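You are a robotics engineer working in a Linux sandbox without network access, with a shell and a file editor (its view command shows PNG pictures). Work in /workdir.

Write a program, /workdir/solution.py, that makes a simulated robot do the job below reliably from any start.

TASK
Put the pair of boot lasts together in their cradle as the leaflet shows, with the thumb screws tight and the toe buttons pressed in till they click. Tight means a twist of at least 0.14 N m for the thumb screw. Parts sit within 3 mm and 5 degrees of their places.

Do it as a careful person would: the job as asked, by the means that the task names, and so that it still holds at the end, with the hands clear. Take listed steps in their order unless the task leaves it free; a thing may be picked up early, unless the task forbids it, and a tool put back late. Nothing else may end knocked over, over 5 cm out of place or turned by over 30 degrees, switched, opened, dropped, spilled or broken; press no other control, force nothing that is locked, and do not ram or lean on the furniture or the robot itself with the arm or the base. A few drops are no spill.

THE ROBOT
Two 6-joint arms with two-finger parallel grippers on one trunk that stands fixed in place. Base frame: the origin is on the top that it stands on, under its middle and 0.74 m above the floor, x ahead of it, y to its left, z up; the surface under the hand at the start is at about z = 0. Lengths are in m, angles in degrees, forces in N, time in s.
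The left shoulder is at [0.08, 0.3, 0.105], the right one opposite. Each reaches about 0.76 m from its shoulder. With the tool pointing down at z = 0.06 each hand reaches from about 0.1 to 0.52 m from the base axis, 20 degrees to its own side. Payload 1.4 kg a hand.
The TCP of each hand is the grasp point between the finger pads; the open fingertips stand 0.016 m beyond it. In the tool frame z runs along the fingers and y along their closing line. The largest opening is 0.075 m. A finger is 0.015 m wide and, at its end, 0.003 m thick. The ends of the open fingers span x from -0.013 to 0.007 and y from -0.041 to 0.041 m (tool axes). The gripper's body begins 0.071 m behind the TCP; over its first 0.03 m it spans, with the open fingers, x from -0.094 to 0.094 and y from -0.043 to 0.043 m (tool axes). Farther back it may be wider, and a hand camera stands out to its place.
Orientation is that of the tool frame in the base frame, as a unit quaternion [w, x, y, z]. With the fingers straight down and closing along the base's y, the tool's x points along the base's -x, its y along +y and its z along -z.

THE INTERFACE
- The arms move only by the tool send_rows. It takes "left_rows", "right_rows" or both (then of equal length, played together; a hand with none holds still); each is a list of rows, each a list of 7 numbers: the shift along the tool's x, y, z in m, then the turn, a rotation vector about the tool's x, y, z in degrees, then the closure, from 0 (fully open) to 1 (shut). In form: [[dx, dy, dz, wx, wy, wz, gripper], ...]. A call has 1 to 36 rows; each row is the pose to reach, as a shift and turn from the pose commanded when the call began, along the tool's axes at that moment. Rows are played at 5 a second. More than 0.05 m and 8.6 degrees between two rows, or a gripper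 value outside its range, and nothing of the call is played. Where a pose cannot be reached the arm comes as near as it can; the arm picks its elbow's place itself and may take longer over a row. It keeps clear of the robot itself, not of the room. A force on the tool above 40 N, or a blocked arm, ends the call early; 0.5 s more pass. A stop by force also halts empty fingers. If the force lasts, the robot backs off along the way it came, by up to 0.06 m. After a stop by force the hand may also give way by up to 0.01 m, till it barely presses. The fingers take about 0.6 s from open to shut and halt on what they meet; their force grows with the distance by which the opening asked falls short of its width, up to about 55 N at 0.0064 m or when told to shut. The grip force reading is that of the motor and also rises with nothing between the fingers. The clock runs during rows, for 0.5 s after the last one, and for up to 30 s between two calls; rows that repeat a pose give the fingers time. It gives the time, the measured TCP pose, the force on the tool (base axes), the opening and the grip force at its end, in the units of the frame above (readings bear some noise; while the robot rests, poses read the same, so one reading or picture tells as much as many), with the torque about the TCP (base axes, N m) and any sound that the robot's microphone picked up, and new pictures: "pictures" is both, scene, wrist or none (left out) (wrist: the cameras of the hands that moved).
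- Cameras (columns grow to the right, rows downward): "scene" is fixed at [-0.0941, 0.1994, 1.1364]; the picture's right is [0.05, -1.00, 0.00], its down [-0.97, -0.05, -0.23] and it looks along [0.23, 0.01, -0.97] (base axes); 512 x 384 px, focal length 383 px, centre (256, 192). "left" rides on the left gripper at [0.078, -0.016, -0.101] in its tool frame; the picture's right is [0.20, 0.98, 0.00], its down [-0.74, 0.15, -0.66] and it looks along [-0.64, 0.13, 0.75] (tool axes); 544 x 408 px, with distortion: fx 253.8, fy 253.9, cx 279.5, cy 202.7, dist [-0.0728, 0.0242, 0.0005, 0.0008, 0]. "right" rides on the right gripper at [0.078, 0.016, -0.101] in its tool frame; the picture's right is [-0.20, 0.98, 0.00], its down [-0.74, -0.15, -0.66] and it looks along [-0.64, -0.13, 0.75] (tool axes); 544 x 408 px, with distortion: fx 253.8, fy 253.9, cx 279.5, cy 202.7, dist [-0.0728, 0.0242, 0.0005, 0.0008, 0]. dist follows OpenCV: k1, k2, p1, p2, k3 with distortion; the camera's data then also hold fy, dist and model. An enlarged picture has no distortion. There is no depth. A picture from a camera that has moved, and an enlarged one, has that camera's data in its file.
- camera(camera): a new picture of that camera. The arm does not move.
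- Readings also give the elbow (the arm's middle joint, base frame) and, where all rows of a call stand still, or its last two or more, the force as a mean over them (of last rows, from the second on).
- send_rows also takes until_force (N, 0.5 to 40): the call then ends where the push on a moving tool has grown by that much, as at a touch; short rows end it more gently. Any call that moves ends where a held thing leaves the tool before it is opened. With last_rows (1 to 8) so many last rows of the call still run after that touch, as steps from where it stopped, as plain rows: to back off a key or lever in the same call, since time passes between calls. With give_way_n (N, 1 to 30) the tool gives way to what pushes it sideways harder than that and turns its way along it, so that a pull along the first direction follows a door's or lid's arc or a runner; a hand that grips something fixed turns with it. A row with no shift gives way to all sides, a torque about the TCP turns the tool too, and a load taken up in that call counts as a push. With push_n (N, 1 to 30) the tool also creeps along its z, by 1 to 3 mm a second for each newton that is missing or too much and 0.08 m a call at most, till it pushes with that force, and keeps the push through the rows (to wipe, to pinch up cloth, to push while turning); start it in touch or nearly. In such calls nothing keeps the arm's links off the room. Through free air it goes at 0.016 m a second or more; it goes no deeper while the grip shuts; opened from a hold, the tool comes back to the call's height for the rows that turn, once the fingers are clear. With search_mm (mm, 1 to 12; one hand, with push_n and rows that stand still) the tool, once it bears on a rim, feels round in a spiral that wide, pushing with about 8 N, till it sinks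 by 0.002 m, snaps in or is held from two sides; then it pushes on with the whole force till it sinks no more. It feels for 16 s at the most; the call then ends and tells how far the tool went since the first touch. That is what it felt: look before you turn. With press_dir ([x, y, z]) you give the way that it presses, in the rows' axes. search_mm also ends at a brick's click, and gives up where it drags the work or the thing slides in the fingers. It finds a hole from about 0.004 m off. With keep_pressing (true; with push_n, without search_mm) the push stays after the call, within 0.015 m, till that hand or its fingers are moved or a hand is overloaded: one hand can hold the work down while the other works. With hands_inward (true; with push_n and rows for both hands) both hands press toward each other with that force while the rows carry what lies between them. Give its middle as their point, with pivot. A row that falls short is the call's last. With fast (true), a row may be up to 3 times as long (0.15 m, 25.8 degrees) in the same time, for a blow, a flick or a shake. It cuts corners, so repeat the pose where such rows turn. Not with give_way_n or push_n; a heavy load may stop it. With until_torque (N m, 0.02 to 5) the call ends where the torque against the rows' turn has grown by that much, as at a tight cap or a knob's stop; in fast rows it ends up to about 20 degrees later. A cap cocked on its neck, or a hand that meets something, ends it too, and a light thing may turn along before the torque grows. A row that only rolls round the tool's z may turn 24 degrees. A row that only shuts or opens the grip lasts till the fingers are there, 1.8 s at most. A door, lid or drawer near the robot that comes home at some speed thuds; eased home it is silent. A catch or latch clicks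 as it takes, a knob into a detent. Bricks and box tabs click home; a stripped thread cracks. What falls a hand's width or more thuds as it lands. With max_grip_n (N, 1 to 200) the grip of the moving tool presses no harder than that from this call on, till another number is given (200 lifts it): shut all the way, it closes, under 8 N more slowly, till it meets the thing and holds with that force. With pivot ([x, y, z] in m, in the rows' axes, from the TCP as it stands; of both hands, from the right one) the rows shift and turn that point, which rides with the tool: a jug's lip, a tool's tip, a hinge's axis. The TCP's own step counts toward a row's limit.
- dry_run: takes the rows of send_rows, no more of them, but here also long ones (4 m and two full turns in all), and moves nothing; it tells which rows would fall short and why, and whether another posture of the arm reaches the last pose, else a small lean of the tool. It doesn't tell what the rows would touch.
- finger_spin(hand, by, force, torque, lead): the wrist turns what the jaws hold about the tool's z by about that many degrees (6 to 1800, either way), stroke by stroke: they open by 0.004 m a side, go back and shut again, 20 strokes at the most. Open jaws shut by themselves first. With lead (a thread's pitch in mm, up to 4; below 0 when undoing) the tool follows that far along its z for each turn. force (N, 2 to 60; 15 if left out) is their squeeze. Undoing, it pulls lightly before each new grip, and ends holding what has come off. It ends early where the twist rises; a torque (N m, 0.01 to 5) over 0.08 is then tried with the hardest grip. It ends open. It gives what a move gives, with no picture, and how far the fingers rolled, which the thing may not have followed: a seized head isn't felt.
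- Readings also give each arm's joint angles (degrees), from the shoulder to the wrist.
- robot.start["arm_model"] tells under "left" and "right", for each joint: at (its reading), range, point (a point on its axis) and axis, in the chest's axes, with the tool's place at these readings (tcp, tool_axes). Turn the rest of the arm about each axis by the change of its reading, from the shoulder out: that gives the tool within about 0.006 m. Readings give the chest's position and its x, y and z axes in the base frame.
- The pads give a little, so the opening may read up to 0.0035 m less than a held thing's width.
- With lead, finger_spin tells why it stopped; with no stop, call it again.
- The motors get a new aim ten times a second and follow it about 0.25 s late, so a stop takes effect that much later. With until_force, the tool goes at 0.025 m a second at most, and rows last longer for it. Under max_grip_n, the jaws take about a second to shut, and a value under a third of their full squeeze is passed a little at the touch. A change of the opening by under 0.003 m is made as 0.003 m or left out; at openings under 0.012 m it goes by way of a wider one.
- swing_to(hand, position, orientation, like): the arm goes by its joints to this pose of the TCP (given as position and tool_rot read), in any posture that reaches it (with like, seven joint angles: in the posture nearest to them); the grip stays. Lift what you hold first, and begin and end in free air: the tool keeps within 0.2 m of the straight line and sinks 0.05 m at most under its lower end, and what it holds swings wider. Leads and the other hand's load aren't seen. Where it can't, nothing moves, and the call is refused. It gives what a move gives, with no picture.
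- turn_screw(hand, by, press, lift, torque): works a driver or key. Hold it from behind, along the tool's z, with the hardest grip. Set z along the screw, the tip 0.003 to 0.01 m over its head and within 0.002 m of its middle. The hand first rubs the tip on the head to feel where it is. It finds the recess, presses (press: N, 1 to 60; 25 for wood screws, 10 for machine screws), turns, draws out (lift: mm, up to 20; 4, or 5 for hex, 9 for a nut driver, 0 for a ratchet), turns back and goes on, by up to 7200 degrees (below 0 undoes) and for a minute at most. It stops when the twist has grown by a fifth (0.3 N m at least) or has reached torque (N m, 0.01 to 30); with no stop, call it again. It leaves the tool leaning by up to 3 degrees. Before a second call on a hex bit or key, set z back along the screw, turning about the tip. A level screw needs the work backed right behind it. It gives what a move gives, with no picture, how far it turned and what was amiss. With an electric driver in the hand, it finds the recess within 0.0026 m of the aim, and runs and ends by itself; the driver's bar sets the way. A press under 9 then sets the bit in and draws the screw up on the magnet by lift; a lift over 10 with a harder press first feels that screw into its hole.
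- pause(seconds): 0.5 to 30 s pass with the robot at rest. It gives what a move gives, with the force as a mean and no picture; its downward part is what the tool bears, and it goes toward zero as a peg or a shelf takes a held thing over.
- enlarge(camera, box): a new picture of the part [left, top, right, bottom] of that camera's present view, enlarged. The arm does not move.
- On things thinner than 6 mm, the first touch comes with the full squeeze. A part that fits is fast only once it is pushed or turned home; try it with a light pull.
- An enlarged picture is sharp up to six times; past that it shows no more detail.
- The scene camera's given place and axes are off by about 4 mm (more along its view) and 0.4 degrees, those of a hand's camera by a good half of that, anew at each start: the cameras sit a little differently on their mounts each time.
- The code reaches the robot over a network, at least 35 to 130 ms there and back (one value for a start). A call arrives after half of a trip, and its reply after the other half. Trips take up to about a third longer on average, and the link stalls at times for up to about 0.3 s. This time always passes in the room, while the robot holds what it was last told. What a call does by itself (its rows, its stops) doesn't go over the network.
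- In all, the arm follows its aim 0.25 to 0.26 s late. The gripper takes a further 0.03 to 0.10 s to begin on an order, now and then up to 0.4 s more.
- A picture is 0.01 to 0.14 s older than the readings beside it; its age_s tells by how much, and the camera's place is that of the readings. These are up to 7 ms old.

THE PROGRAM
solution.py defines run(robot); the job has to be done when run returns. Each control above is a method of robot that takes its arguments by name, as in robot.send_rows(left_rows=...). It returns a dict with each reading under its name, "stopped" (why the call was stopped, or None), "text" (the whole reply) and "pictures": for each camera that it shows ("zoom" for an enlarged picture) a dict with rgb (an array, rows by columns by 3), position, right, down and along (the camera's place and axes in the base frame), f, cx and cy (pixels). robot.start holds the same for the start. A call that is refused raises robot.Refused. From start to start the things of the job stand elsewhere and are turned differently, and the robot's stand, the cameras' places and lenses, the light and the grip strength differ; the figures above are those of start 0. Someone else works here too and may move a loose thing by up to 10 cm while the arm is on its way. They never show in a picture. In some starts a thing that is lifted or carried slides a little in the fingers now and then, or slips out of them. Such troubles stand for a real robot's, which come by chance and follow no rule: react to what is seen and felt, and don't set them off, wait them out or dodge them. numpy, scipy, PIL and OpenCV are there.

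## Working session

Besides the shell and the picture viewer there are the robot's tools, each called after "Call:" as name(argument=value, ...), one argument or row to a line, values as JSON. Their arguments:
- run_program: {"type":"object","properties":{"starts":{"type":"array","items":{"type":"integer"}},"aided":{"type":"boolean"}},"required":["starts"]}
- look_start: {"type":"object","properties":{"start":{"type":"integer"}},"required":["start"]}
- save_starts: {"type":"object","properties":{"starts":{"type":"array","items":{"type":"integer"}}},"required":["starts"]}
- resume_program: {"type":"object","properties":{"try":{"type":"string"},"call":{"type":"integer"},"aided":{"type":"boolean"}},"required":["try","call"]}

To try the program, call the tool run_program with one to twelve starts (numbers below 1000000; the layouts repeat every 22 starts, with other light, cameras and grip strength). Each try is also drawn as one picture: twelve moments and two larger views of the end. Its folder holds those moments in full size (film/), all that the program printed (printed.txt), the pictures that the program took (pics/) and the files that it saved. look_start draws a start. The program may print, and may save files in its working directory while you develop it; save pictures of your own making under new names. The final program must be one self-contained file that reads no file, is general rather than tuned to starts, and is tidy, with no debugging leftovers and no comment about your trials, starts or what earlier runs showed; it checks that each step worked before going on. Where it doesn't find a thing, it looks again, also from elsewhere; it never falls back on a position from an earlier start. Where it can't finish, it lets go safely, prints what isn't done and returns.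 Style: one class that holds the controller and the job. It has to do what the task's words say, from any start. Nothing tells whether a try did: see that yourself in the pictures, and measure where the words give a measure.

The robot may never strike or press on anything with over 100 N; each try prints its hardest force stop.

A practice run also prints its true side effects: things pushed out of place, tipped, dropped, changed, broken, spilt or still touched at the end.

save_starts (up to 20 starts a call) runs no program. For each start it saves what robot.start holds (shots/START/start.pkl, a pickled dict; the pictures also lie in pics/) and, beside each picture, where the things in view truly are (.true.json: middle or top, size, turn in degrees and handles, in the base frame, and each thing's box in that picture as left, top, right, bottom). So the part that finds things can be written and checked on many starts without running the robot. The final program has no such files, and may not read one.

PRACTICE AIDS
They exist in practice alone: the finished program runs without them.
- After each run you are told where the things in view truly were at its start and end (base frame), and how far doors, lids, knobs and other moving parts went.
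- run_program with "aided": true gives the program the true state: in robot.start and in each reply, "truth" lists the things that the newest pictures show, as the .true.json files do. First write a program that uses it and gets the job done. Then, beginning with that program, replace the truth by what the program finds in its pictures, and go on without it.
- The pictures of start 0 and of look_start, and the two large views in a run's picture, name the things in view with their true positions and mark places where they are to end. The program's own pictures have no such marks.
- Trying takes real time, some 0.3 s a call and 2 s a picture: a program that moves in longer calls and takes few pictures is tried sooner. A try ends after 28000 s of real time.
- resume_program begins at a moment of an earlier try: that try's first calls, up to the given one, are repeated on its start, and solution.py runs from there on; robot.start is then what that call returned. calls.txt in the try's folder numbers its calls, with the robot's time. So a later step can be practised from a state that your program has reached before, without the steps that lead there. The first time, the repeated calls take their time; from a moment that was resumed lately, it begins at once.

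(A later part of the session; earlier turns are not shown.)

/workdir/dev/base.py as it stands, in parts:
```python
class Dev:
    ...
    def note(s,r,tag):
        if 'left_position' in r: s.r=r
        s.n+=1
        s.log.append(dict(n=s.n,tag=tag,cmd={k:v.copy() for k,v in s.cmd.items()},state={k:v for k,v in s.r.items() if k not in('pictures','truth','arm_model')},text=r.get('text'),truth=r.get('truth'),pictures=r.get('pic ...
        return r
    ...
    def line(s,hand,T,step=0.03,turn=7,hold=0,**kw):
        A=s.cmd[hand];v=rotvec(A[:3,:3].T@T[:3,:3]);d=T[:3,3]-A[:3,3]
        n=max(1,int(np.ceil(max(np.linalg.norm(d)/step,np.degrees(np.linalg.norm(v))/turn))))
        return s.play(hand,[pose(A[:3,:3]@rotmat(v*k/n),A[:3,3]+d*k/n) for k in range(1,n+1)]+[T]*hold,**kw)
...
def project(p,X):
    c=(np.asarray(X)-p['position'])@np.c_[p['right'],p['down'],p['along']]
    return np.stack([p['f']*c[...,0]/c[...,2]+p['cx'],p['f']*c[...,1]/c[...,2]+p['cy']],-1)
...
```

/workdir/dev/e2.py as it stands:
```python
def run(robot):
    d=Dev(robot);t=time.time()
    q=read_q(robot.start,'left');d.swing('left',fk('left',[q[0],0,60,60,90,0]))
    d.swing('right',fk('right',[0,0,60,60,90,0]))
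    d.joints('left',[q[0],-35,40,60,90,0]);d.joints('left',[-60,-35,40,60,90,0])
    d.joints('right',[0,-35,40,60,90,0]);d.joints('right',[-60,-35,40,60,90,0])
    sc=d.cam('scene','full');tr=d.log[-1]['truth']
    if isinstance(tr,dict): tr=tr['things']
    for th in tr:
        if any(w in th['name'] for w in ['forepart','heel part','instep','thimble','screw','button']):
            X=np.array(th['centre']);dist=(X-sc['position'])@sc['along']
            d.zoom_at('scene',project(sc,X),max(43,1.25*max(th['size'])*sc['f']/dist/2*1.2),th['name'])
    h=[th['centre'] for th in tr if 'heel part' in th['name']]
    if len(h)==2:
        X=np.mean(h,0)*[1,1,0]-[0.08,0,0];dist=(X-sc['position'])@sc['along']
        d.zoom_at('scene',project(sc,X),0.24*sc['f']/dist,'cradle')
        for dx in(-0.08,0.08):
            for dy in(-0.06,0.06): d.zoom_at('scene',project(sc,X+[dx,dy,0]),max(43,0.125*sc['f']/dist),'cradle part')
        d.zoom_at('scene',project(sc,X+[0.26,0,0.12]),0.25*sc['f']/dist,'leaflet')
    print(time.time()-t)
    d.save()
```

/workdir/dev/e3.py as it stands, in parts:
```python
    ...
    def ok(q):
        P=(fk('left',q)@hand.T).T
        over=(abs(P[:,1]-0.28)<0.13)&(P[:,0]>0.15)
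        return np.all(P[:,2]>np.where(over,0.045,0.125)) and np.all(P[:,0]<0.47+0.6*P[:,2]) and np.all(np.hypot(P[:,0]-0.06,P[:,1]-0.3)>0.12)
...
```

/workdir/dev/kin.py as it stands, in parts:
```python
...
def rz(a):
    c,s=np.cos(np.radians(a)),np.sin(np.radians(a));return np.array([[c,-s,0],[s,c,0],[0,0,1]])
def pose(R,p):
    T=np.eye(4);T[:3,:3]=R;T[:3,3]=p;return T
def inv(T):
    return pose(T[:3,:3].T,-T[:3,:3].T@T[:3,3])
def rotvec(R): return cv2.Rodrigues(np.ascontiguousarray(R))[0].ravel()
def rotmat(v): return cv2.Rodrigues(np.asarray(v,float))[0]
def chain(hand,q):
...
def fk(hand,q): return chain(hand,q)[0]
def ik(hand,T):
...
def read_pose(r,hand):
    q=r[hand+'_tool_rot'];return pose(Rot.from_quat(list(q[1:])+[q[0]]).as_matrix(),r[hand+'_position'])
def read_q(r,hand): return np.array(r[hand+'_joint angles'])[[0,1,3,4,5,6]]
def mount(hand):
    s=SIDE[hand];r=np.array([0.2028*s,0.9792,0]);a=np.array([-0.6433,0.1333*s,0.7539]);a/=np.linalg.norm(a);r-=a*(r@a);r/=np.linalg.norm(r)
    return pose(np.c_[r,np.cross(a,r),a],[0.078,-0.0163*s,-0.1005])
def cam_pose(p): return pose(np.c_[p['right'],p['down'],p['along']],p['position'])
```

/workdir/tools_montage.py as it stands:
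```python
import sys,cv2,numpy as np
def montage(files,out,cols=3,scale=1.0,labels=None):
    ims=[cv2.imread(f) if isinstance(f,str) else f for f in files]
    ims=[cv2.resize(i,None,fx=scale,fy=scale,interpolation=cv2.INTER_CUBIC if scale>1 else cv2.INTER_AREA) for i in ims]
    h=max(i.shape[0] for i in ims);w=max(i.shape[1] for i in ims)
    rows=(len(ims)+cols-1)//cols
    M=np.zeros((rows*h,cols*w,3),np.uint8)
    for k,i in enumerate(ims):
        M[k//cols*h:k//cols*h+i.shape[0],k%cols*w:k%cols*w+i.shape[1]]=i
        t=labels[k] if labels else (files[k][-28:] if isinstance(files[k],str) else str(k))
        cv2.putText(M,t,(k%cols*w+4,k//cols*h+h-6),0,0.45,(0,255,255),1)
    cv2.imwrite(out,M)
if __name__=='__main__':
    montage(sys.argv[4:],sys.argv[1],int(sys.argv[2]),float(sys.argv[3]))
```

View /workdir/tmp/m.png

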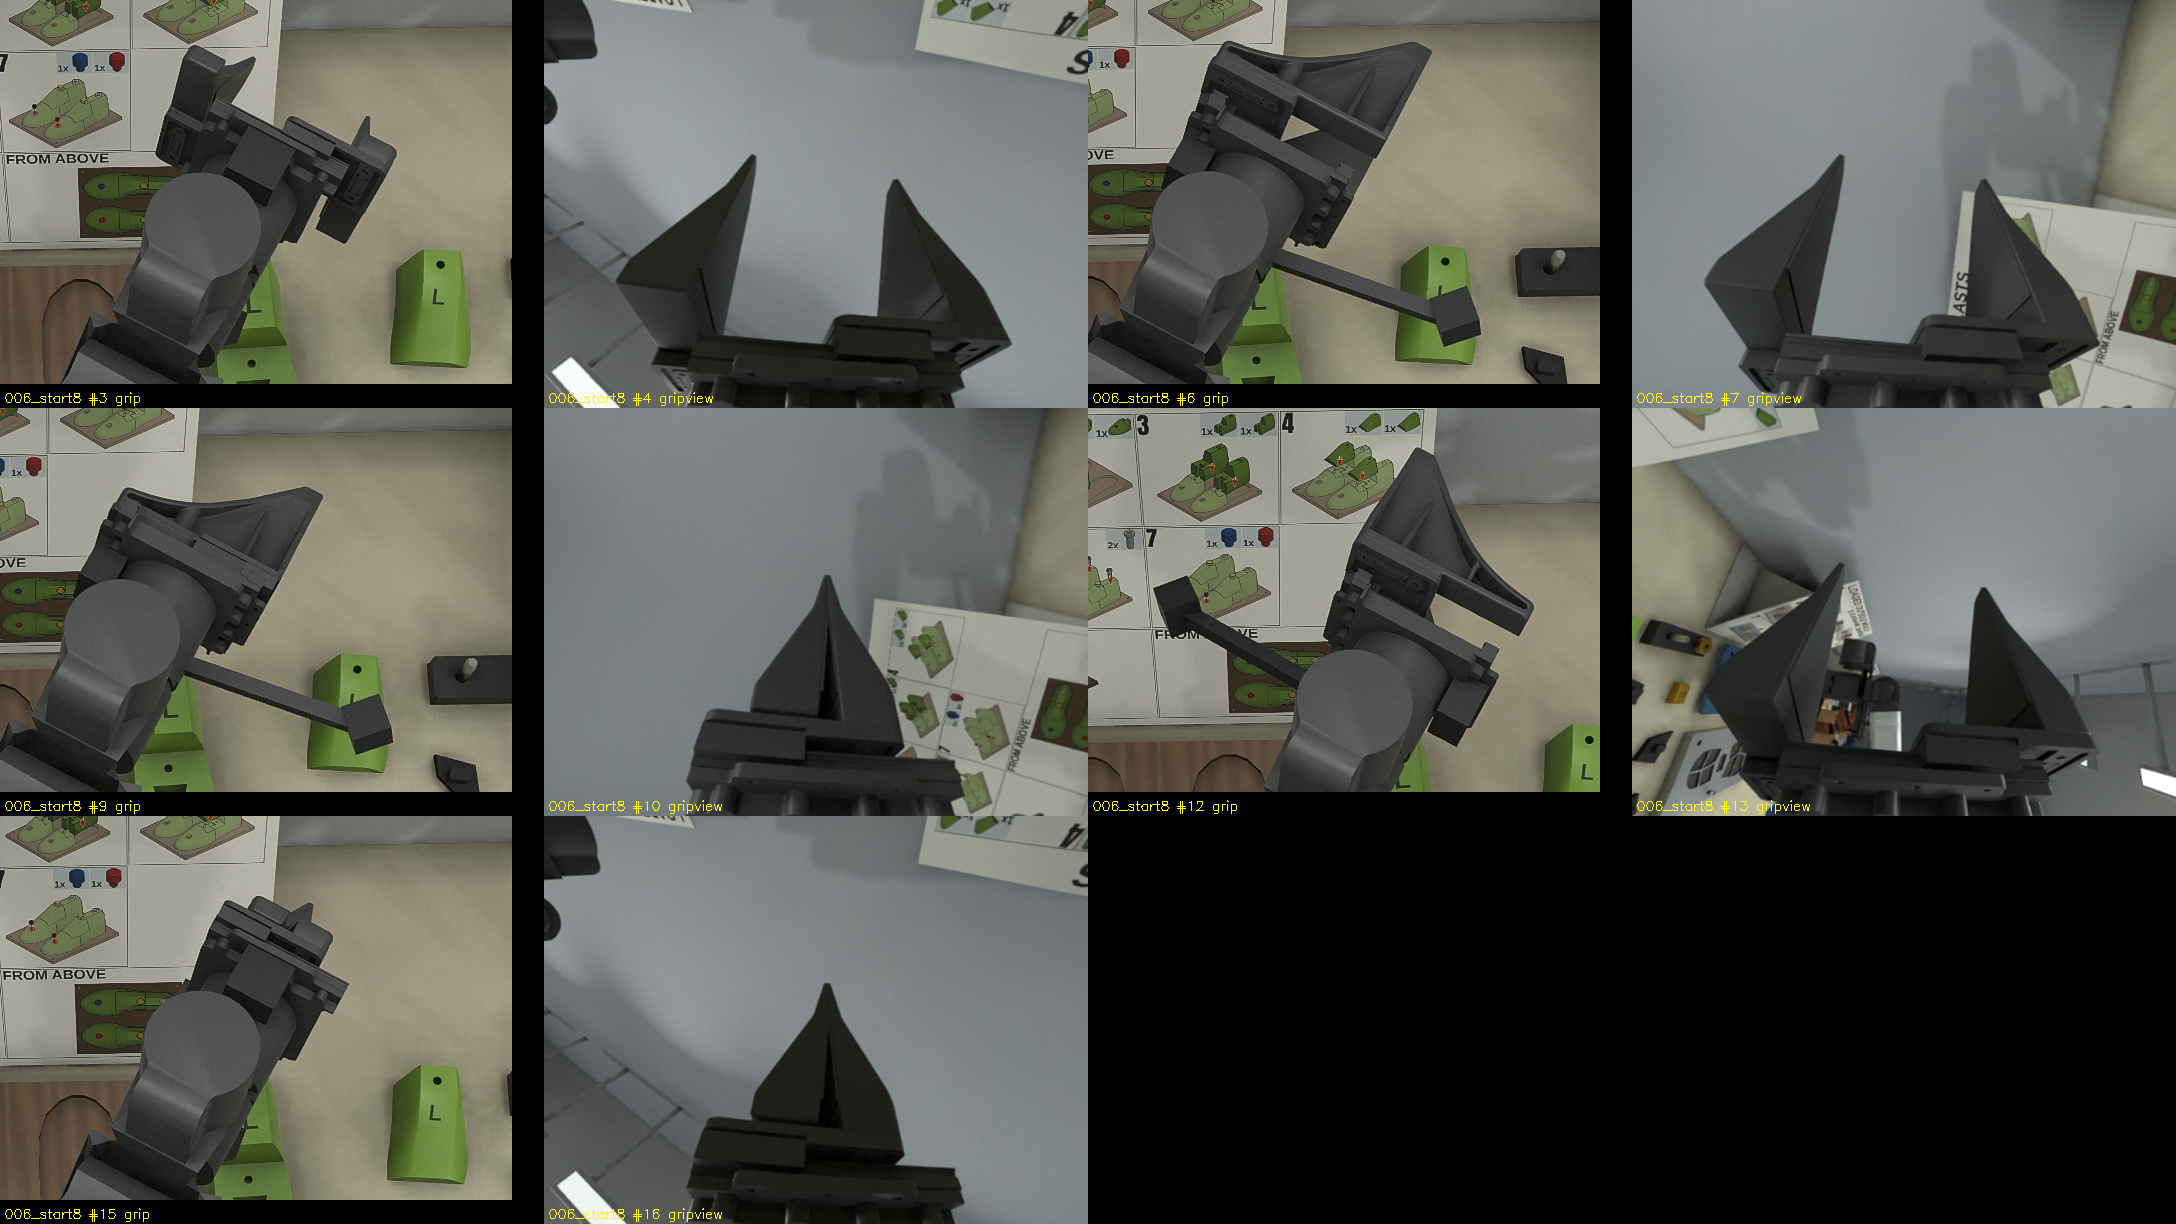

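```bash
cd /workdir/dev && cat > t.py <<'E'
from kin import *
exec(open('base.py').read())
import sys
sys.path.insert(0,'/workdir')
from tools_montage import montage
L=pickle.load(open('/workdir/runs/006_start8/log.pkl','rb'))
ims=[]
for n,ax,off in[(6,0,0.04),(9,0,0.0),(3,1,-0.04),(15,1,-0.04)]:
    e=L[n-1];p=e['pictures']['zoom'];T=read_pose(e['state'],'left');res=0.0005
    a=np.arange(-0.13,0.13,res);z=np.arange(-0.22,0.05,res)
    G=np.zeros((len(z),len(a),3));G[...,ax]=a[None];G[...,2]=z[:,None]
    sgn=np.sign((T[:3,:3].T@(p['position']-T[:3,3]))[1-ax]);G[...,1-ax]=abs(off)*sgn
    print(T[:3,:3].T@(p['position']-T[:3,3]))
    uv=project(p,G@T[:3,:3].T+T[:3,3]).astype(np.float32)-.5
    im=cv2.remap(p['rgb'][...,::-1].copy(),uv[...,0],uv[...,1],cv2.INTER_CUBIC)
    im=(255*(im/255.)**0.6).astype(np.uint8)
    for k in np.arange(-0.12,0.13,0.02):
        x=int((k+0.13)/res);cv2.line(im,(x,0),(x,540),(0,0,255) if abs(k)<1e-6 else (200,120,0),1);cv2.putText(im,str(round(k*1000)),(x-10,10),0,0.35,(0,0,0))
    for k in np.arange(-0.22,0.05,0.02):
        y=int((k+0.22)/res);cv2.line(im,(0,y),(540,y),(0,0,255) if abs(k)<1e-6 else (200,120,0),1);cv2.putText(im,str(round(k*1000)),(0,y),0,0.35,(0,0,0))
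    ims.append(im)
montage(ims,'/workdir/tmp/m.png',2,1.3)
E
python3 t.py
```

```text
[ 0.0508 -0.7342 -0.4054]
[ 0.0508 -0.7344 -0.4055]
[-0.778  -0.0988 -0.407 ]
[-0.7784 -0.0945 -0.4056]
```

View /workdir/tmp/m.png

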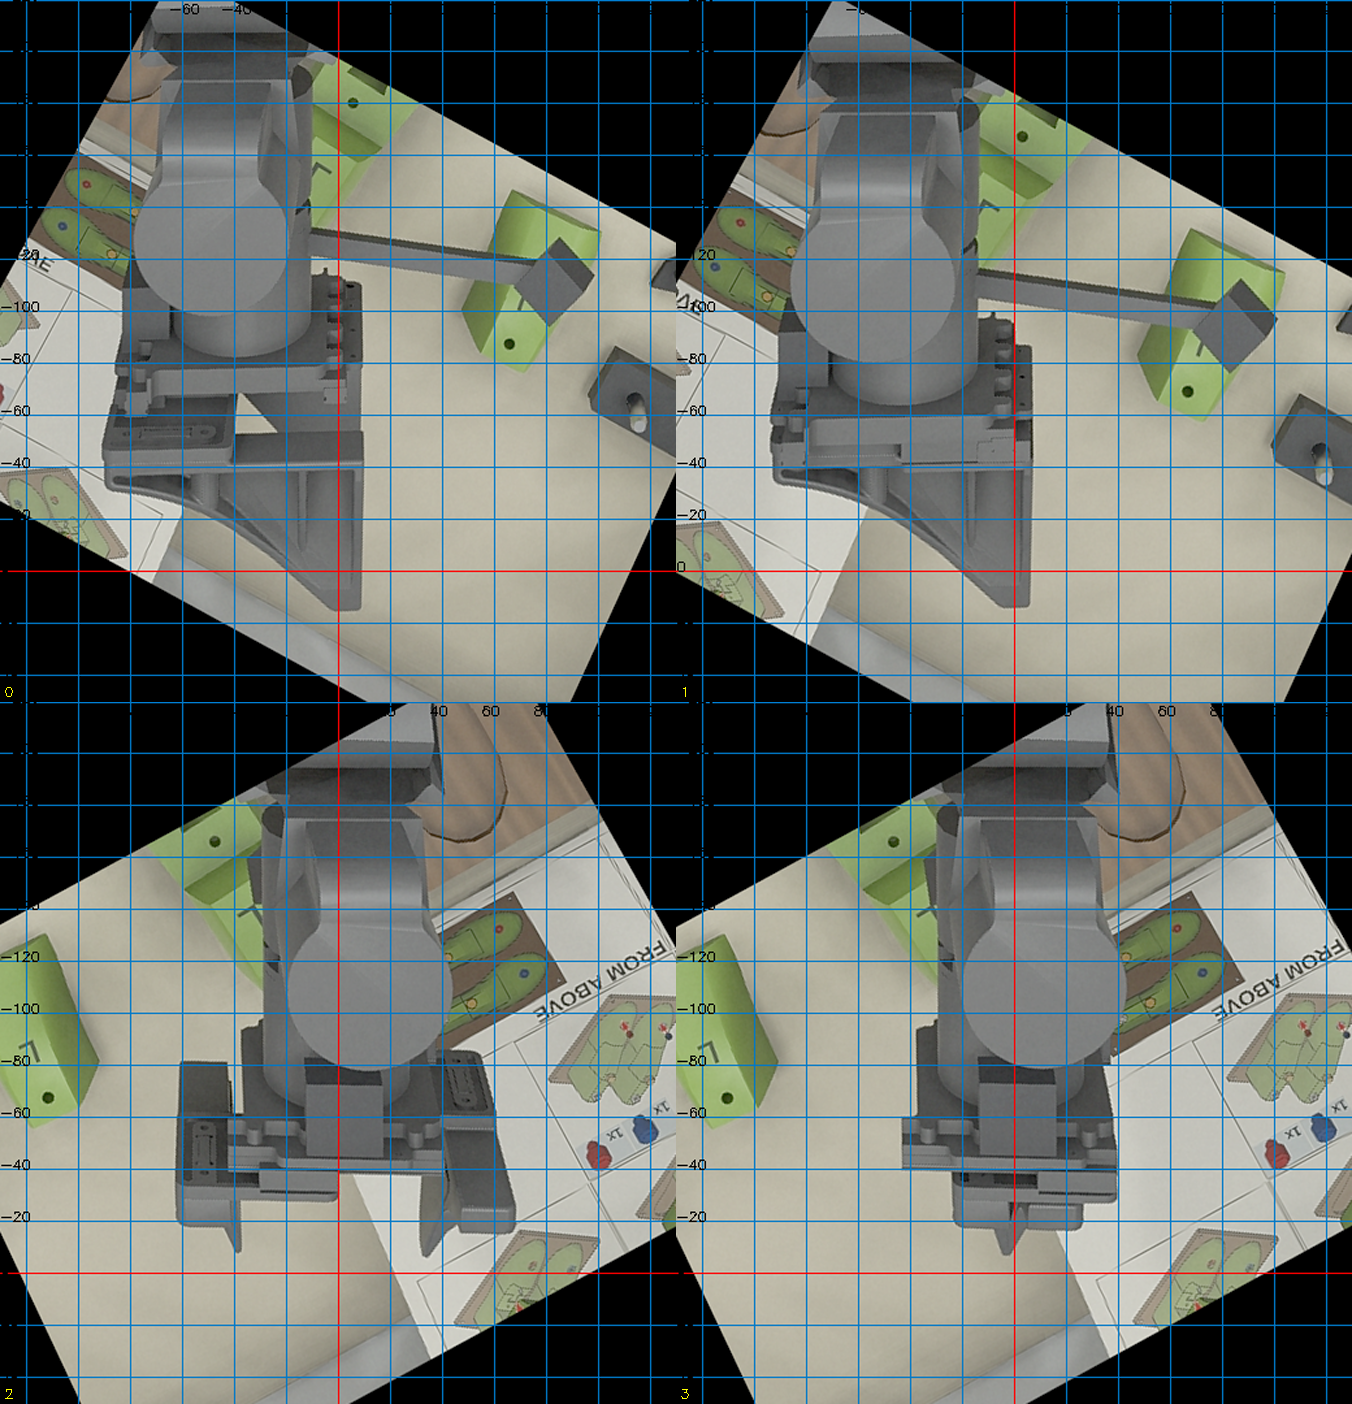

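```bash
cd /workdir/dev && cat > t.py <<'E'
from kin import *
exec(open('base.py').read())
import sys
sys.path.insert(0,'/workdir')
from tools_montage import montage
L=pickle.load(open('/workdir/runs/004_start8/log.pkl','rb')) if os.path.exists('/workdir/runs/004_start8/log.pkl') else None
import json
def load(f):
    p=json.load(open(f[:-3]+'json'));p={k:(np.array(v) if isinstance(v,list) else v) for k,v in p.items()};p['rgb']=cv2.imread(f)[...,::-1];return p
def rect(p,C,yaw,hx,hy,z,res):
    xs=np.arange(hx,-hx-1e-9,-res);ys=np.arange(hy,-hy-1e-9,-res)
    G=np.stack(np.broadcast_arrays(xs[:,None],ys[None,:],z),-1)@rz(yaw).T+C
    uv=project(p,G).astype(np.float32)-0.5
    return cv2.remap(p['rgb'][...,::-1].copy(),uv[...,0],uv[...,1],cv2.INTER_CUBIC)
L=pickle.load(open('/workdir/runs/005_start8/log.pkl','rb'))
ps=[e['pictures']['zoom'] for e in L if e['tag']=='cradle part']
C=np.array([0.51-701.5*.00025,0.42-566*.00025,0])
ims=[rect(p,C,-0.3,0.155,0.125,0.012,0.0002) for p in ps]
A=np.array(ims).astype(float);w=np.array([cv2.erode((a.sum(-1)>0).astype(np.uint8),np.ones((9,9))) for a in A])[...,None]
M=((A*w).sum(0)/np.maximum(1,w.sum(0)))
M=np.clip((M-20)*2,0,255).astype(np.uint8)[:,625:].copy()
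M=cv2.rotate(M,cv2.ROTATE_90_CLOCKWISE)
for k in range(-150,151,10):
    x=int(775+k*5);cv2.line(M,(x,0),(x,6),(0,255,255));cv2.putText(M,str(k),(x-12,18),0,0.35,(0,255,255))
    for j in range(0,121,10): cv2.circle(M,(x,j*5),1,(0,255,255),-1)
for j in range(0,121,10):cv2.putText(M,str(j),(0,j*5+4),0,0.35,(0,255,255))
cv2.imwrite('/workdir/tmp/m.png',M)
E
python3 t.py
```

```text
(no output)
```

View /workdir/tmp/m.png

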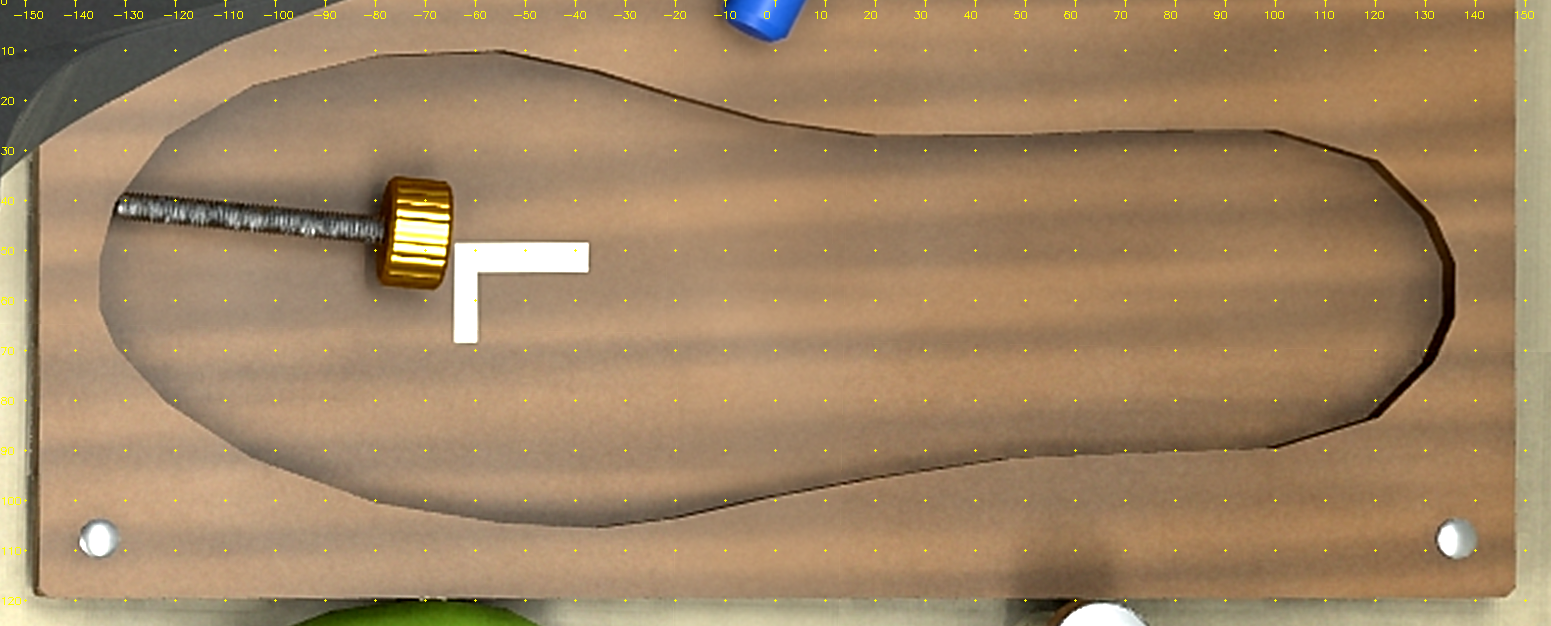

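```bash
cd /workdir/dev && cat > vis0.py <<'E'
from kin import *
import json,sys
sys.path.insert(0,'/workdir')
from tools_montage import montage
class Pic:
    def __init__(s,p,T=None):
        s.rgb=p['rgb'];s.f=p['f'];s.c=np.array([p['cx'],p['cy']]);s.T0=cam_pose(p)
        u,_,v=np.linalg.svd(s.T0[:3,:3]);s.T0[:3,:3]=u@v
        if 'dist' in p:
            K=np.array([[p['f'],0,p['cx']-.5],[0,p['fy'],p['cy']-.5],[0,0,1]]);K2=K.copy();K2[1,1]=p['f']
            m=cv2.initUndistortRectifyMap(K,np.array(p['dist']),None,K2,s.rgb.shape[1::-1],cv2.CV_32FC1)
            s.rgb=cv2.remap(s.rgb,*m,cv2.INTER_CUBIC)
        s.T=s.T0.copy() if T is None else T
        s.h,s.w=s.rgb.shape[:2]
        s.g=cv2.GaussianBlur(s.rgb.astype(np.float32),(0,0),0.7)
        s.mask=np.zeros((s.h,s.w),np.uint8)
    def px(s,C): return s.f*C[...,:2]/C[...,2:]+s.c-0.5
    def proj(s,X): return s.px((X-s.T[:3,3])@s.T[:3,:3])
def tf(T,X): return X@T[:3,:3].T+T[:3,3]
def twist(v): return pose(rotmat(v[3:]),v[:3])
def profile(img,uv,n,r,along=1):
    k=np.arange(-r-1,r+2);t=n[:,::-1]*[1,-1]
    out=0
    for a in range(-along,along+1):
        P=(uv[:,None]+k[None,:,None]*n[:,None]+a*t[:,None]).astype(np.float32)
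        out=out+cv2.remap(img,P[...,0],P[...,1],cv2.INTER_LINEAR,borderMode=cv2.BORDER_REPLICATE)
    return out/(2*along+1)
def peaks(G,r,sig):
    k=np.arange(-r,r+1)
    pk=np.zeros_like(G);pk[:,1:-1]=(G[:,1:-1]>=G[:,:-2])&(G[:,1:-1]>G[:,2:])
    i=np.argmax(pk*np.sqrt(np.maximum(G,0))*np.exp(-0.5*(k/sig)**2),1);i=np.clip(i,1,2*r-1);j=np.arange(len(G))
    a,b,c=G[j,i-1],G[j,i],G[j,i+1]
    return i-r+np.clip(0.5*(a-c)/np.minimum(a-2*b+c,-1e-6),-1,1),b*pk[j,i]
IN=[(-135.3,52),(-131.5,39.5),(-122,27),(-104.5,17),(-80,11.3),(-55,10),(-35,14.3),(-20,18.7),(-2,23.7),(20,26.7),(48,26.7),(75,26),(100,25.7),(120.5,31.7),(132,43),(136,52.5)]
OUT=[(136,63),(132,72.5),(120.5,83.5),(100,89.5),(75,90.5),(48,91.7),(20,95.7),(-2,99.5),(-20,103.3),(-35,105.3),(-55,104.3),(-80,100.3),(-104.5,91.5),(-122,80),(-131.5,70),(-135.3,62)]
def cradle_lines(eye,outer_only=False,pocket=None):
    S=[];tag=[]
    P=np.array([[148,120],[-148,120],[-148,-120],[148,-120]])*1e-3
    for a,b in zip(P,np.roll(P,-1,0)):
        n=np.array([(b-a)[1],-(b-a)[0]]);a,b=a+0.01*(b-a),b-0.01*(b-a)
        z=0.012 if n@(eye[:2]-a)<0 else 0.0
        S.append([[*a,z],[*b,z]]);tag.append(-1)
        if z==0 and not outer_only and n@(eye[:2]-a)/np.linalg.norm(n)>0.05: S.append([[*a,0.012],[*b,0.012]]);tag.append(-2)
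    if not outer_only:
        for sg in(1,-1):
            P=np.array(IN+OUT if pocket is None else pocket)*[1e-3,sg*1e-3]
            for i,(a,b) in enumerate(zip(P,np.roll(P,-1,0))):
                n=-sg*np.array([(b-a)[1],-(b-a)[0]]);n/=np.linalg.norm(n);d=n@(eye[:2]-a)
                if d<0 or d>0.05: S.append([[*a,0.012],[*b,0.012]]);tag.append(i)
                if d>0.05: S.append([[*a,0.005],[*b,0.005]]);tag.append(100+i)
    return np.array(S),np.array(tag)
def sample(pic,K,S,gap=5):
    A,B=tf(K,S[:,0]),tf(K,S[:,1]);L=np.linalg.norm(S[:,0]-S[:,1],axis=1)
    n=np.clip(np.ceil(L*pic.f/np.maximum(0.5*(A[:,2]+B[:,2]),0.1)/gap),1,200).astype(int)
    i=np.repeat(np.arange(len(S)),n);t=(np.arange(n.sum())-np.repeat(np.cumsum(n)-n,n)+.5)/n[i]
    X=S[i,0]+t[:,None]*(S[i,1]-S[i,0]);D=(S[i,1]-S[i,0])/L[i,None]
    C=tf(K,X);ok=C[:,2]>0.03;uv=pic.px(np.where(ok[:,None],C,1))
    ok&=(uv[:,0]>3)&(uv[:,1]>3)&(uv[:,0]<pic.w-4)&(uv[:,1]<pic.h-4)
    u=np.where(ok[:,None],uv,0).astype(int);ok&=pic.mask[u[:,1],u[:,0]]==0
    return X[ok],D[ok],i[ok],t[ok]
def geom(pic,K,X,D):
    C=tf(K,X);uv=pic.px(C);t=pic.px(C+1e-4*D@K[:3,:3].T)-uv;t/=np.linalg.norm(t,axis=1,keepdims=True)+1e-12
    n=t[:,::-1]*[1,-1]
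    g=pic.f/C[:,2:]*np.c_[n,-(n*C[:,:2]).sum(1)/C[:,2]]
    return C,uv,n,g
def draw(pic,K,X,col=(0,255,255),im=None,sc=2):
    if im is None: im=cv2.resize(pic.rgb[...,::-1],None,fx=sc,fy=sc,interpolation=cv2.INTER_CUBIC)
    for u in pic.px(tf(K,X)):
        if np.all(np.abs(u)<3000):cv2.circle(im,tuple(np.round(((u+.5)*sc-.5)*16).astype(int).tolist()),12,col,-1,cv2.LINE_AA,4)
    return im
def fit_cradle(pic,K,sched,pocket=None):
    lg=np.log(pic.g+8);brown=(lg[...,0]-lg[...,1]);feat=np.dstack([lg.mean(-1),3*brown,1.5*(lg[...,1]-lg[...,2])])
    K0=K.copy()
    for r,outer in sched:
        S,tag=cradle_lines(inv(K)[:3,3],outer,pocket);X,D,si,st=sample(pic,K,S,4)
        C,uv,n,g=geom(pic,K,X,D)
        P=profile(feat,uv,n,r);dP=P[:,2:]-P[:,:-2]
        if outer:
            inw=np.sign(((pic.px(tf(K,X*[0.98,0.98,1]))-uv)*n).sum(1));G=np.maximum(dP[...,1]*inw[:,None],0)
        else: G=np.linalg.norm(dP,axis=-1)
        off,st_=peaks(G,r,r*0.7);tgt=uv+off[:,None]*n;w0=np.clip(st_/0.15,0,1)*(st_>0.04)
        for it in range(5):
            C,uv,_,g=geom(pic,K,X,D);e=((tgt-uv)*n).sum(1);J=np.c_[g,np.cross(C,g)]
            sc=max(0.4,r*0.5*0.6**it);w=w0/(1+(e/sc)**2)**2
            H=J.T@(J*w[:,None])+np.diag([1e3]*3+[1e2]*3)*(r*r/4)
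            K=twist(np.linalg.solve(H,J.T@(w*e)))@K
    return K,dict(X=X,e=e,w=w,H=J.T@(J*w[:,None]),D=D,tgt=tgt,n=n,tag=tag[si],t=st)
GRIP=np.array([[70,408],[70,270],[165,190],[200,148],[218,150],[195,325],[280,310],[325,305],[338,172],[360,172],[450,280],[475,340],[475,408]])
E
cat > cal1.py <<'E'
from vis0 import *
out={}
for run in ['006_start8','006_start11','006_start10']:
    L=pickle.load(open(f'/workdir/runs/{run}/log.pkl','rb'));C=pose(np.eye(3),[0.335,0.28,0]);ims=[];res=[]
    for e in L:
        if e['tag']!='cal':continue
        p=Pic(e['pictures']['left']);cv2.fillPoly(p.mask,[GRIP],1)
        best=None
        for a in[(0,0),(3,0),(-3,0),(0,3),(0,-3)]:
            K,i=fit_cradle(p,twist(np.r_[0,0,0,np.radians(a),0])@inv(p.T0)@C,[(25,1),(15,1),(8,1),(4,1),(4,0),(3,0),(3,0)])
            if best is None or i['w'].sum()>best[1]['w'].sum(): best=K,i
        K,i=best
        T=C@inv(K);tool=T@inv(mount('left'));Tr=read_pose(e['state'],'left');q=read_q(e['state'],'left')
        res.append(dict(q=q,T=T,T0=p.T0,H=i['H'],Tr=Tr,cmd=e['cmd']['left'],fit=i['w'].mean(),n=e['n']))
        if run.endswith('8') and len(res)<25:print(e['n'],q,(1000*(tool[:3,3]-Tr[:3,3])).round(1),np.degrees(rotvec(tool[:3,:3]@Tr[:3,:3].T)).round(2),len(i['w']),i['w'].mean().round(2),'dq',(ik('left',tool)-q).round(1) if ik('left',tool) is not None else None)
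        ims.append(draw(p,K,i['X'][i['w']>.3],sc=1))
    out[run]=res
    if run.endswith('8'):montage(ims[:9],'/workdir/tmp/m.png',3,1)
pickle.dump(out,open('cal1.pkl','wb'))
E
time python3 cal1.py
```

```text
18 [ -2.2  -1.4 114.8  53.4  89.8  -2.9] [-2.2 -0.2 -5.6] [ 1.92  4.15 -3.59] 499 0.44 dq [ 1.5  3.4 -2.2  2.8  1.7 -2.4]
19 [ 11.3  10.7  85.2  77.1 105.7 -94.7] [ 3.3  1.8 -4. ] [ 2.85  5.09 -3.35] 507 0.6 dq [ 0.2  4.  -3.8  4.5  1.6 -3.4]
20 [-3.6 11.5 79.4 82.1 91.1 68.2] [-1.6 -3.  -6.9] [ 2.02  4.94 -3.61] 553 0.58 dq [ 1.6  4.5 -4.4  4.6  2.1 -2.2]
21 [-21.6 -25.3 110.8  68.8  77.8  88.5] [ -0.   -9.8 -15.3] [ 1.93  4.35 -2.86] 416 0.6 dq [4.6 2.3 0.  1.1 3.8 0.3]
22 [ -4.7  -3.7 112.9  61.8  88.4  60.2] [10.1 11.6 -2.3] [-3.28  7.36 -0.32] 507 0.22 dq [-3.5  9.6 -8.8  7.  -2.7 -3.5]
23 [ 15.1  -1.5  98.2  73.  114.1  98.6] [-0.3  4.5 -7.2] [ 3.79  4.98 -2.85] 551 0.49 dq [ 0.2  4.  -3.   3.3  1.9 -3.3]
24 [-20.8  -0.7 104.9  81.6  62.8  38.5] [-1.2 -7.3 -3.8] [ 0.28  2.21 -3.66] 543 0.52 dq [ 2.6  2.4 -1.4  1.6  1.2 -1.1]
25 [ -2.8 -18.2 109.3  76.4  76.2 104.9] [ -2.4  -1.9 -12. ] [ 2.47  3.52 -3.33] 557 0.49 dq [ 1.8  3.1 -0.9  1.7  2.3 -2. ]
26 [ 13.4  17.9  88.9  83.5  98.8 -57.4] [4.3 3.6 2.7] [ 2.02  4.1  -3.78] 512 0.56 dq [ 0.3  3.6 -4.   4.3  1.7 -3.3]
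27 [19.9  5.2 89.3 78.4 91.3  9.8] [-0.4  8.  -3.7] [ 3.79  3.07 -3.47] 401 0.54 dq [ 0.4  3.1 -2.3  3.2  2.2 -3.4]
28 [ -1.9 -30.4 136.   37.3  91.5  66.6] [-2.9 -1.7 -2.4] [-0.6   6.06 -0.78] 555 0.2 dq [-0.1  4.7 -4.7  5.9 -0.8 -0.5]
29 [-31.9  16.5  84.8  82.7  59.8  41.8] [  2.7 -11.9  -3.7] [-0.23  2.68 -3.44] 429 0.53 dq [ 2.8  2.6 -2.7  2.8  1.3 -0.7]
30 [ 0.7 26.2 77.4 79.8 82.  61.7] [-1.6 -0.6 -3. ] [ 1.72  3.39 -3.72] 621 0.53 dq [ 1.1  4.1 -5.2  4.9  1.9 -2.5]
31 [ 35.8   0.2  86.9  82.6 119.8 100. ] [ -9.  -14.9 -10.4] [ 6.35  1.19 -2.93] 636 0.18 dq [ 5.6  4.1 -1.7  4.   4.6  2.6]
32 [ 16.   10.6 106.9  73.8  97.9 -69.3] [5.  3.6 2.2] [ 2.27  3.87 -4.01] 488 0.47 dq [ 0.3  3.4 -3.3  3.6  1.9 -3.5]
33 [  0.7 -14.3 128.5  45.7  79.7 -66.4] [-19.6   4.3  -5.5] [-1.51  0.92 -3.29] 735 0.15 dq [-3.  -3.2  3.2  2.2 -3.5 -5.6]
34 [  3.6  -3.2 104.9  69.8  95.4 -93.7] [ 0.4  0.2 -4.3] [ 2.28  4.39 -3.45] 562 0.49 dq [ 0.8  3.3 -2.3  3.3  1.7 -2.8]
35 [ -43.7  -10.6   97.4   82.3   69.6 -105.1] [  2.3 -15.1  -8.7] [-0.92  3.66 -3.31] 583 0.45 dq [3.8 1.1 0.4 1.8 1.7 0.2]
36 [19.6 14.7 83.  83.5 96.1  4.6] [ 1.4  6.4 -0.2] [ 3.11  3.16 -3.88] 379 0.54 dq [ 0.4  3.2 -3.   3.6  2.1 -3.4]
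37 [  3.9 -22.5 114.3  57.6  83.8  75.4] [ -0.3   0.  -15.5] [ 3.69  3.74 -2.56] 600 0.48 dq [ 1.6  3.6 -1.2  1.8  2.6 -2.5]
38 [ 11.5 -10.5  99.1  68.4  90.1  52. ] [ -1.2   4.7 -11.4] [ 3.94  3.51 -2.79] 507 0.54 dq [ 0.7  3.2 -1.5  2.5  2.1 -3. ]
39 [-10.4   0.5  90.2  78.6  78.8  63.1] [-1.8 -5.2 -7.8] [ 1.8   4.13 -3.42] 458 0.59 dq [ 2.4  3.5 -2.8  3.3  2.3 -1.5]
40 [-7.8  6.7 92.1 74.9 86.9 -1.4] [-3.3 -2.1 -3. ] [ 1.25  3.85 -3.31] 458 0.52 dq [ 1.5  2.7 -2.1  3.1  1.5 -1.8]
41 [ 34.   -2.  113.2  56.5 116.9  15.7] [-62.7  -3.4  -1.8] [ 3.81 -3.67 -7.86] 522 0.16 dq [ 13.6 -11.6  11.7   2.5   6.2   5.4]
real	0m16.341s
user	0m15.922s
sys	0m0.529s
```

View /workdir/tmp/m.png

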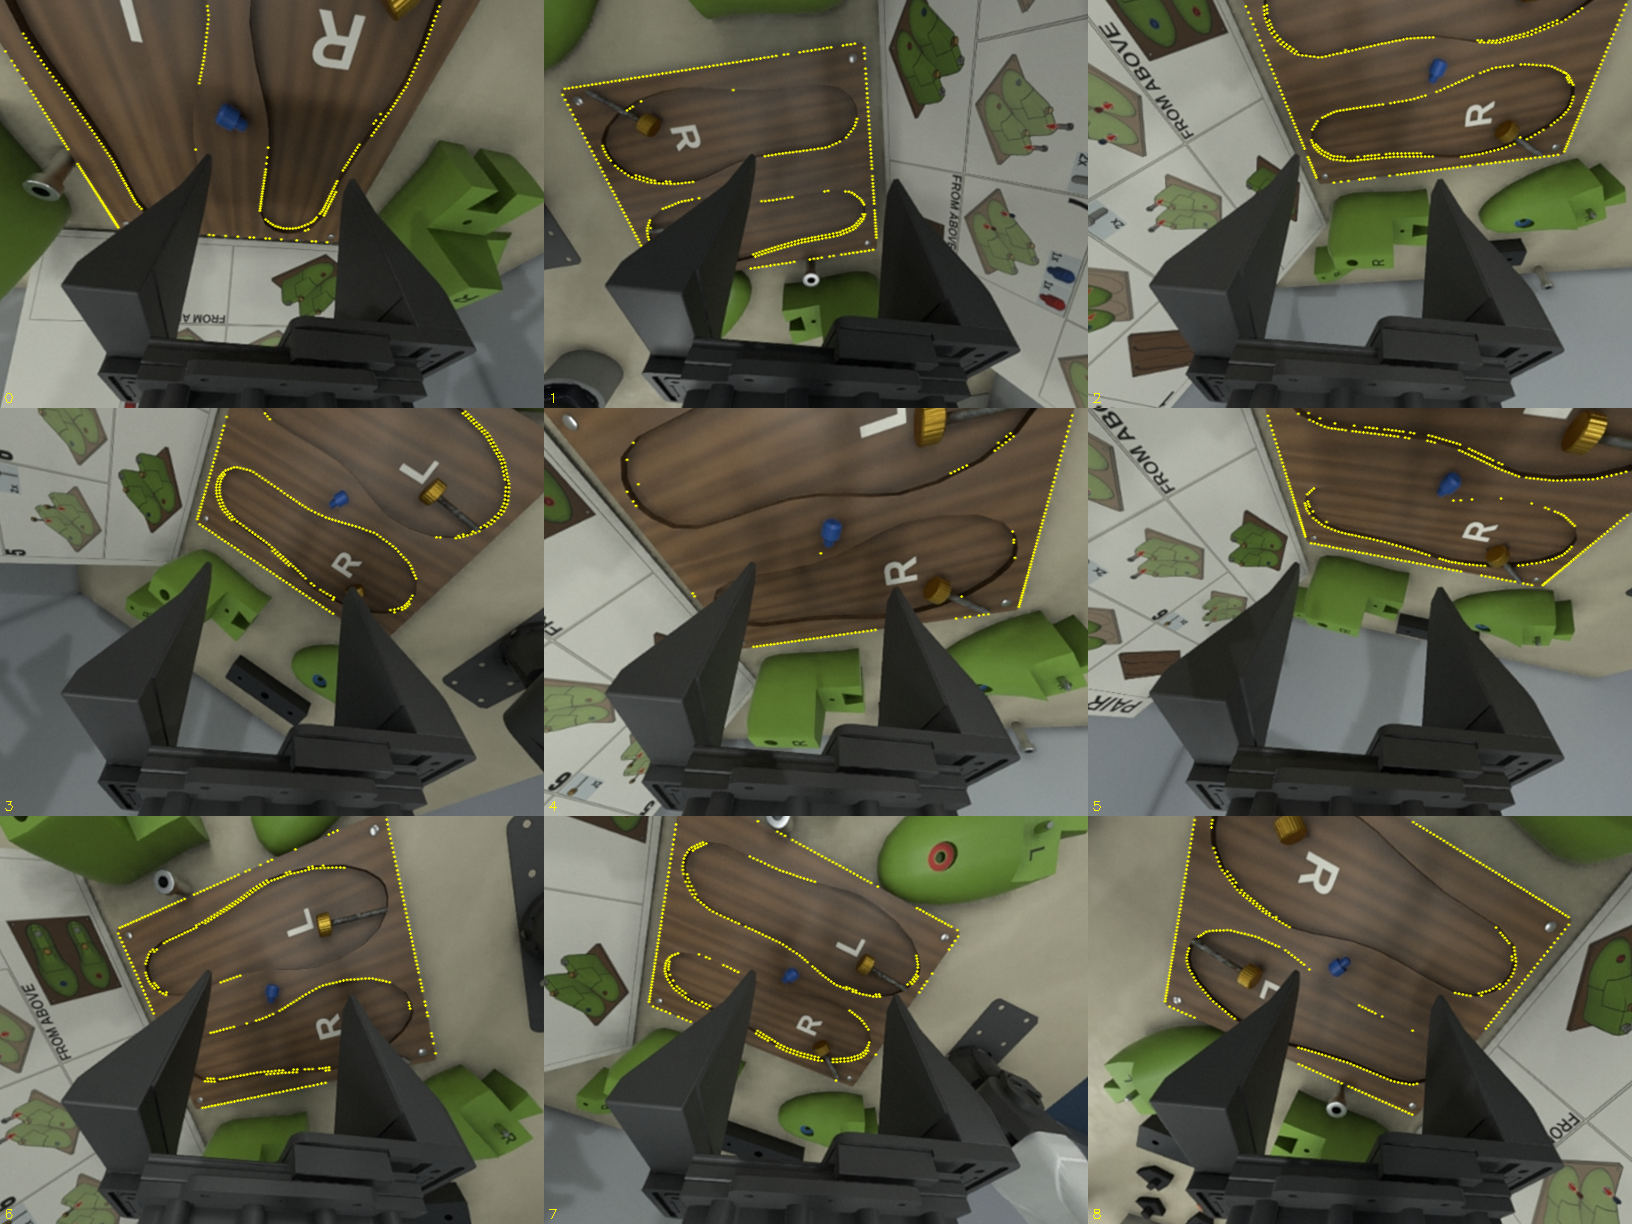

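```bash
cd /workdir/dev && cat > cal2.py <<'E'
from vis0 import *
from scipy.optimize import least_squares
D=pickle.load(open('cal1.pkl','rb'))
def grav(q):
    T,p,a=chain('left',q);m=[(0.5*(p[1]+p[2]),1.3),(0.5*(p[2]+p[3]),1.0),(0.5*(p[3]+p[4]),0.45),(p[4],0.4),(p[4]+0.07*T[:3,2],0.6)]
    return np.array([sum(a[j]@np.cross(c-p[j],[0,0,-9.81*w]) for k,(c,w) in enumerate(m) if k+1>=j) for j in range(6)])
def model(x,r,use):
    q=r['qq'];dq=x[:6].copy()
    if 'g' in use: dq+=x[15:21]*r['g']
    if 'b' in use: dq+=x[21:27]*r['s']
    if 'k' in use: dq+=x[27:33]*(q-[0,10,90,70,90,0])/57.3
    if 'n' in use: dq+=x[39:45]*((q-[0,10,90,70,90,0])/57.3)**2
    T=fk('left',q+dq)
    if 'B' in use: T=twist(np.r_[x[33:36]*1e-3,np.radians(x[36:39])])@T
    return T@mount('left')@twist(np.r_[x[6:9]*1e-3,np.radians(x[9:12])])
def cr(x): return pose(rz(x[14]),[0.335+x[12]*1e-3,0.28+x[13]*1e-3,0])
def resid(x,R,use,raw=False):
    o=[]
    for r in R:
        K=inv(model(x,r,use))@cr(x);E=K@inv(r['K']);v=np.r_[E[:3,3],rotvec(E[:3,:3])]
        if raw:
            M=inv(r['K'])@K;tcp=tf(inv(r['K'])@inv(mount('left')),np.zeros(3));o.append(np.r_[(tf(M,tcp)-tcp)*1e3,np.degrees(rotvec(M[:3,:3]))])
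        else:o.append(r['W']@v)
    if raw:return np.array(o)
    return np.r_[np.ravel(o),x[:6]/10,x[6:9]/3,x[9:12]/.4,x[12:15]/5,x[15:]/5]
def prep(R):
    C=pose(np.eye(3),[0.335,0.28,0]);prev=None
    for r in R:
        r['K']=inv(r['T'])@C;r['qq']=ik('left',r['T0']@inv(mount('left')));r['g']=grav(r['q']);r['s']=np.sign(r['q']-prev) if prev is not None else np.zeros(6);prev=r['q']
        S=np.linalg.inv(r['H']/16+1e-3*np.eye(6))+np.diag([0.0005**2]*3+[np.radians(.1)**2]*3);r['W']=np.linalg.cholesky(np.linalg.inv(S)).T
if __name__=='__main__':
  for run,R in D.items():
    prep(R);R=[r for r in R if r['fit']>0.4];print(run,len(R))
    for use in ['','B','g','b','k','gb','gk','gbk','gbkB','gbkn']:
        s=least_squares(resid,np.zeros(45),args=(R,use),loss='soft_l1',max_nfev=15);e=resid(s.x,R,use,True)
        print(use.ljust(5),round(s.cost,1),'rms',np.sqrt((e**2).mean(0)).round(2))
        if use in('gbk',):
            x=s.x;print('   off',x[:6].round(2),'cam',x[6:12].round(2),'cr',x[12:15].round(2),'\n   g',x[15:21].round(2),'b',x[21:27].round(2),'k',x[27:33].round(2))
E
time python3 cal2.py
```

```text
006_start8 33
      60.6 rms [1.73 0.81 0.6  0.2  0.41 0.14]
B     29.3 rms [1.06 0.75 0.62 0.2  0.3  0.14]
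g     30.8 rms [1.13 0.72 0.52 0.23 0.27 0.14]
b     51.5 rms [1.8  0.69 0.63 0.22 0.42 0.1 ]
k     45.7 rms [2.03 0.9  0.65 0.23 0.36 0.17]
gb    24.2 rms [1.22 0.68 0.51 0.24 0.28 0.09]
gk    23.8 rms [1.08 0.6  0.53 0.2  0.28 0.13]
gbk   19.3 rms [1.06 0.49 0.53 0.2  0.27 0.09]
   off [ 1.21 -0.73  1.61  2.56  1.76 -3.26] cam [-1.44  0.42 -1.69 -0.28 -0.07  0.01] cr [-19.83   0.61  -0.76] 
   g [ 0.    0.03  0.12  1.17  1.27 -0.  ] b [-0.13 -0.03 -0.    0.   -0.05 -0.03] k [-0.08  0.5   0.06  0.99  0.99 -0.  ]
gbkB  13.5 rms [0.89 0.46 0.47 0.16 0.23 0.08]
gbkn  17.1 rms [1.06 0.46 0.5  0.18 0.26 0.1 ]
006_start11 39
      47.4 rms [1.63 0.61 0.61 0.2  0.28 0.15]
B     36.2 rms [1.51 0.83 0.6  0.21 0.23 0.15]
g     34.0 rms [1.47 0.64 0.5  0.19 0.24 0.15]
b     36.9 rms [1.58 0.46 0.62 0.19 0.26 0.13]
k     38.4 rms [1.61 0.61 0.64 0.16 0.26 0.18]
gb    27.2 rms [1.48 0.52 0.52 0.2  0.23 0.13]
gk    32.0 rms [1.48 0.64 0.54 0.19 0.23 0.16]
gbk   26.6 rms [1.47 0.51 0.53 0.19 0.23 0.14]
   off [ 0.76  0.23 -0.37 -1.91  1.5   1.63] cam [-2.17  2.21 -0.68  0.11 -0.08  0.01] cr [ 5.83 -0.13 -0.48] 
   g [ 0.   -0.09  0.15  0.48  0.02  0.  ] b [-0.08 -0.02  0.01 -0.01  0.02 -0.01] k [-0.03  1.18  0.08  0.23  0.14 -0.02]
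gbkB  21.3 rms [1.48 0.44 0.52 0.15 0.23 0.12]
gbkn  25.6 rms [1.47 0.51 0.55 0.19 0.23 0.13]
006_start10 45
      51.0 rms [1.04 0.56 0.66 0.21 0.27 0.15]
B     39.6 rms [0.98 0.7  0.64 0.19 0.24 0.15]
g     36.1 rms [0.94 0.6  0.5  0.2  0.23 0.16]
b     41.4 rms [1.03 0.44 0.63 0.21 0.26 0.12]
k     43.1 rms [1.14 0.58 0.61 0.18 0.26 0.18]
gb    29.0 rms [0.94 0.54 0.5  0.21 0.23 0.13]
gk    33.1 rms [1.   0.6  0.53 0.19 0.24 0.16]
gbk   27.7 rms [0.96 0.49 0.52 0.2  0.24 0.14]
   off [ 0.36 -0.74  0.47 -1.61 -0.06 -1.9 ] cam [ 1.19  0.94  1.04 -0.12  0.1   0.02] cr [ 4.28 -0.14 -0.39] 
   g [ 0.    0.05  0.02  0.64 -2.29  0.  ] b [-0.09 -0.    0.02 -0.02 -0.01 -0.02] k [-0.01  0.15  0.12  0.4  -0.74 -0.01]
gbkB  22.3 rms [0.95 0.39 0.48 0.15 0.22 0.12]
gbkn  26.1 rms [0.99 0.5  0.51 0.2  0.24 0.13]
real	1m33.467s
user	2m11.618s
sys	0m0.130s
```

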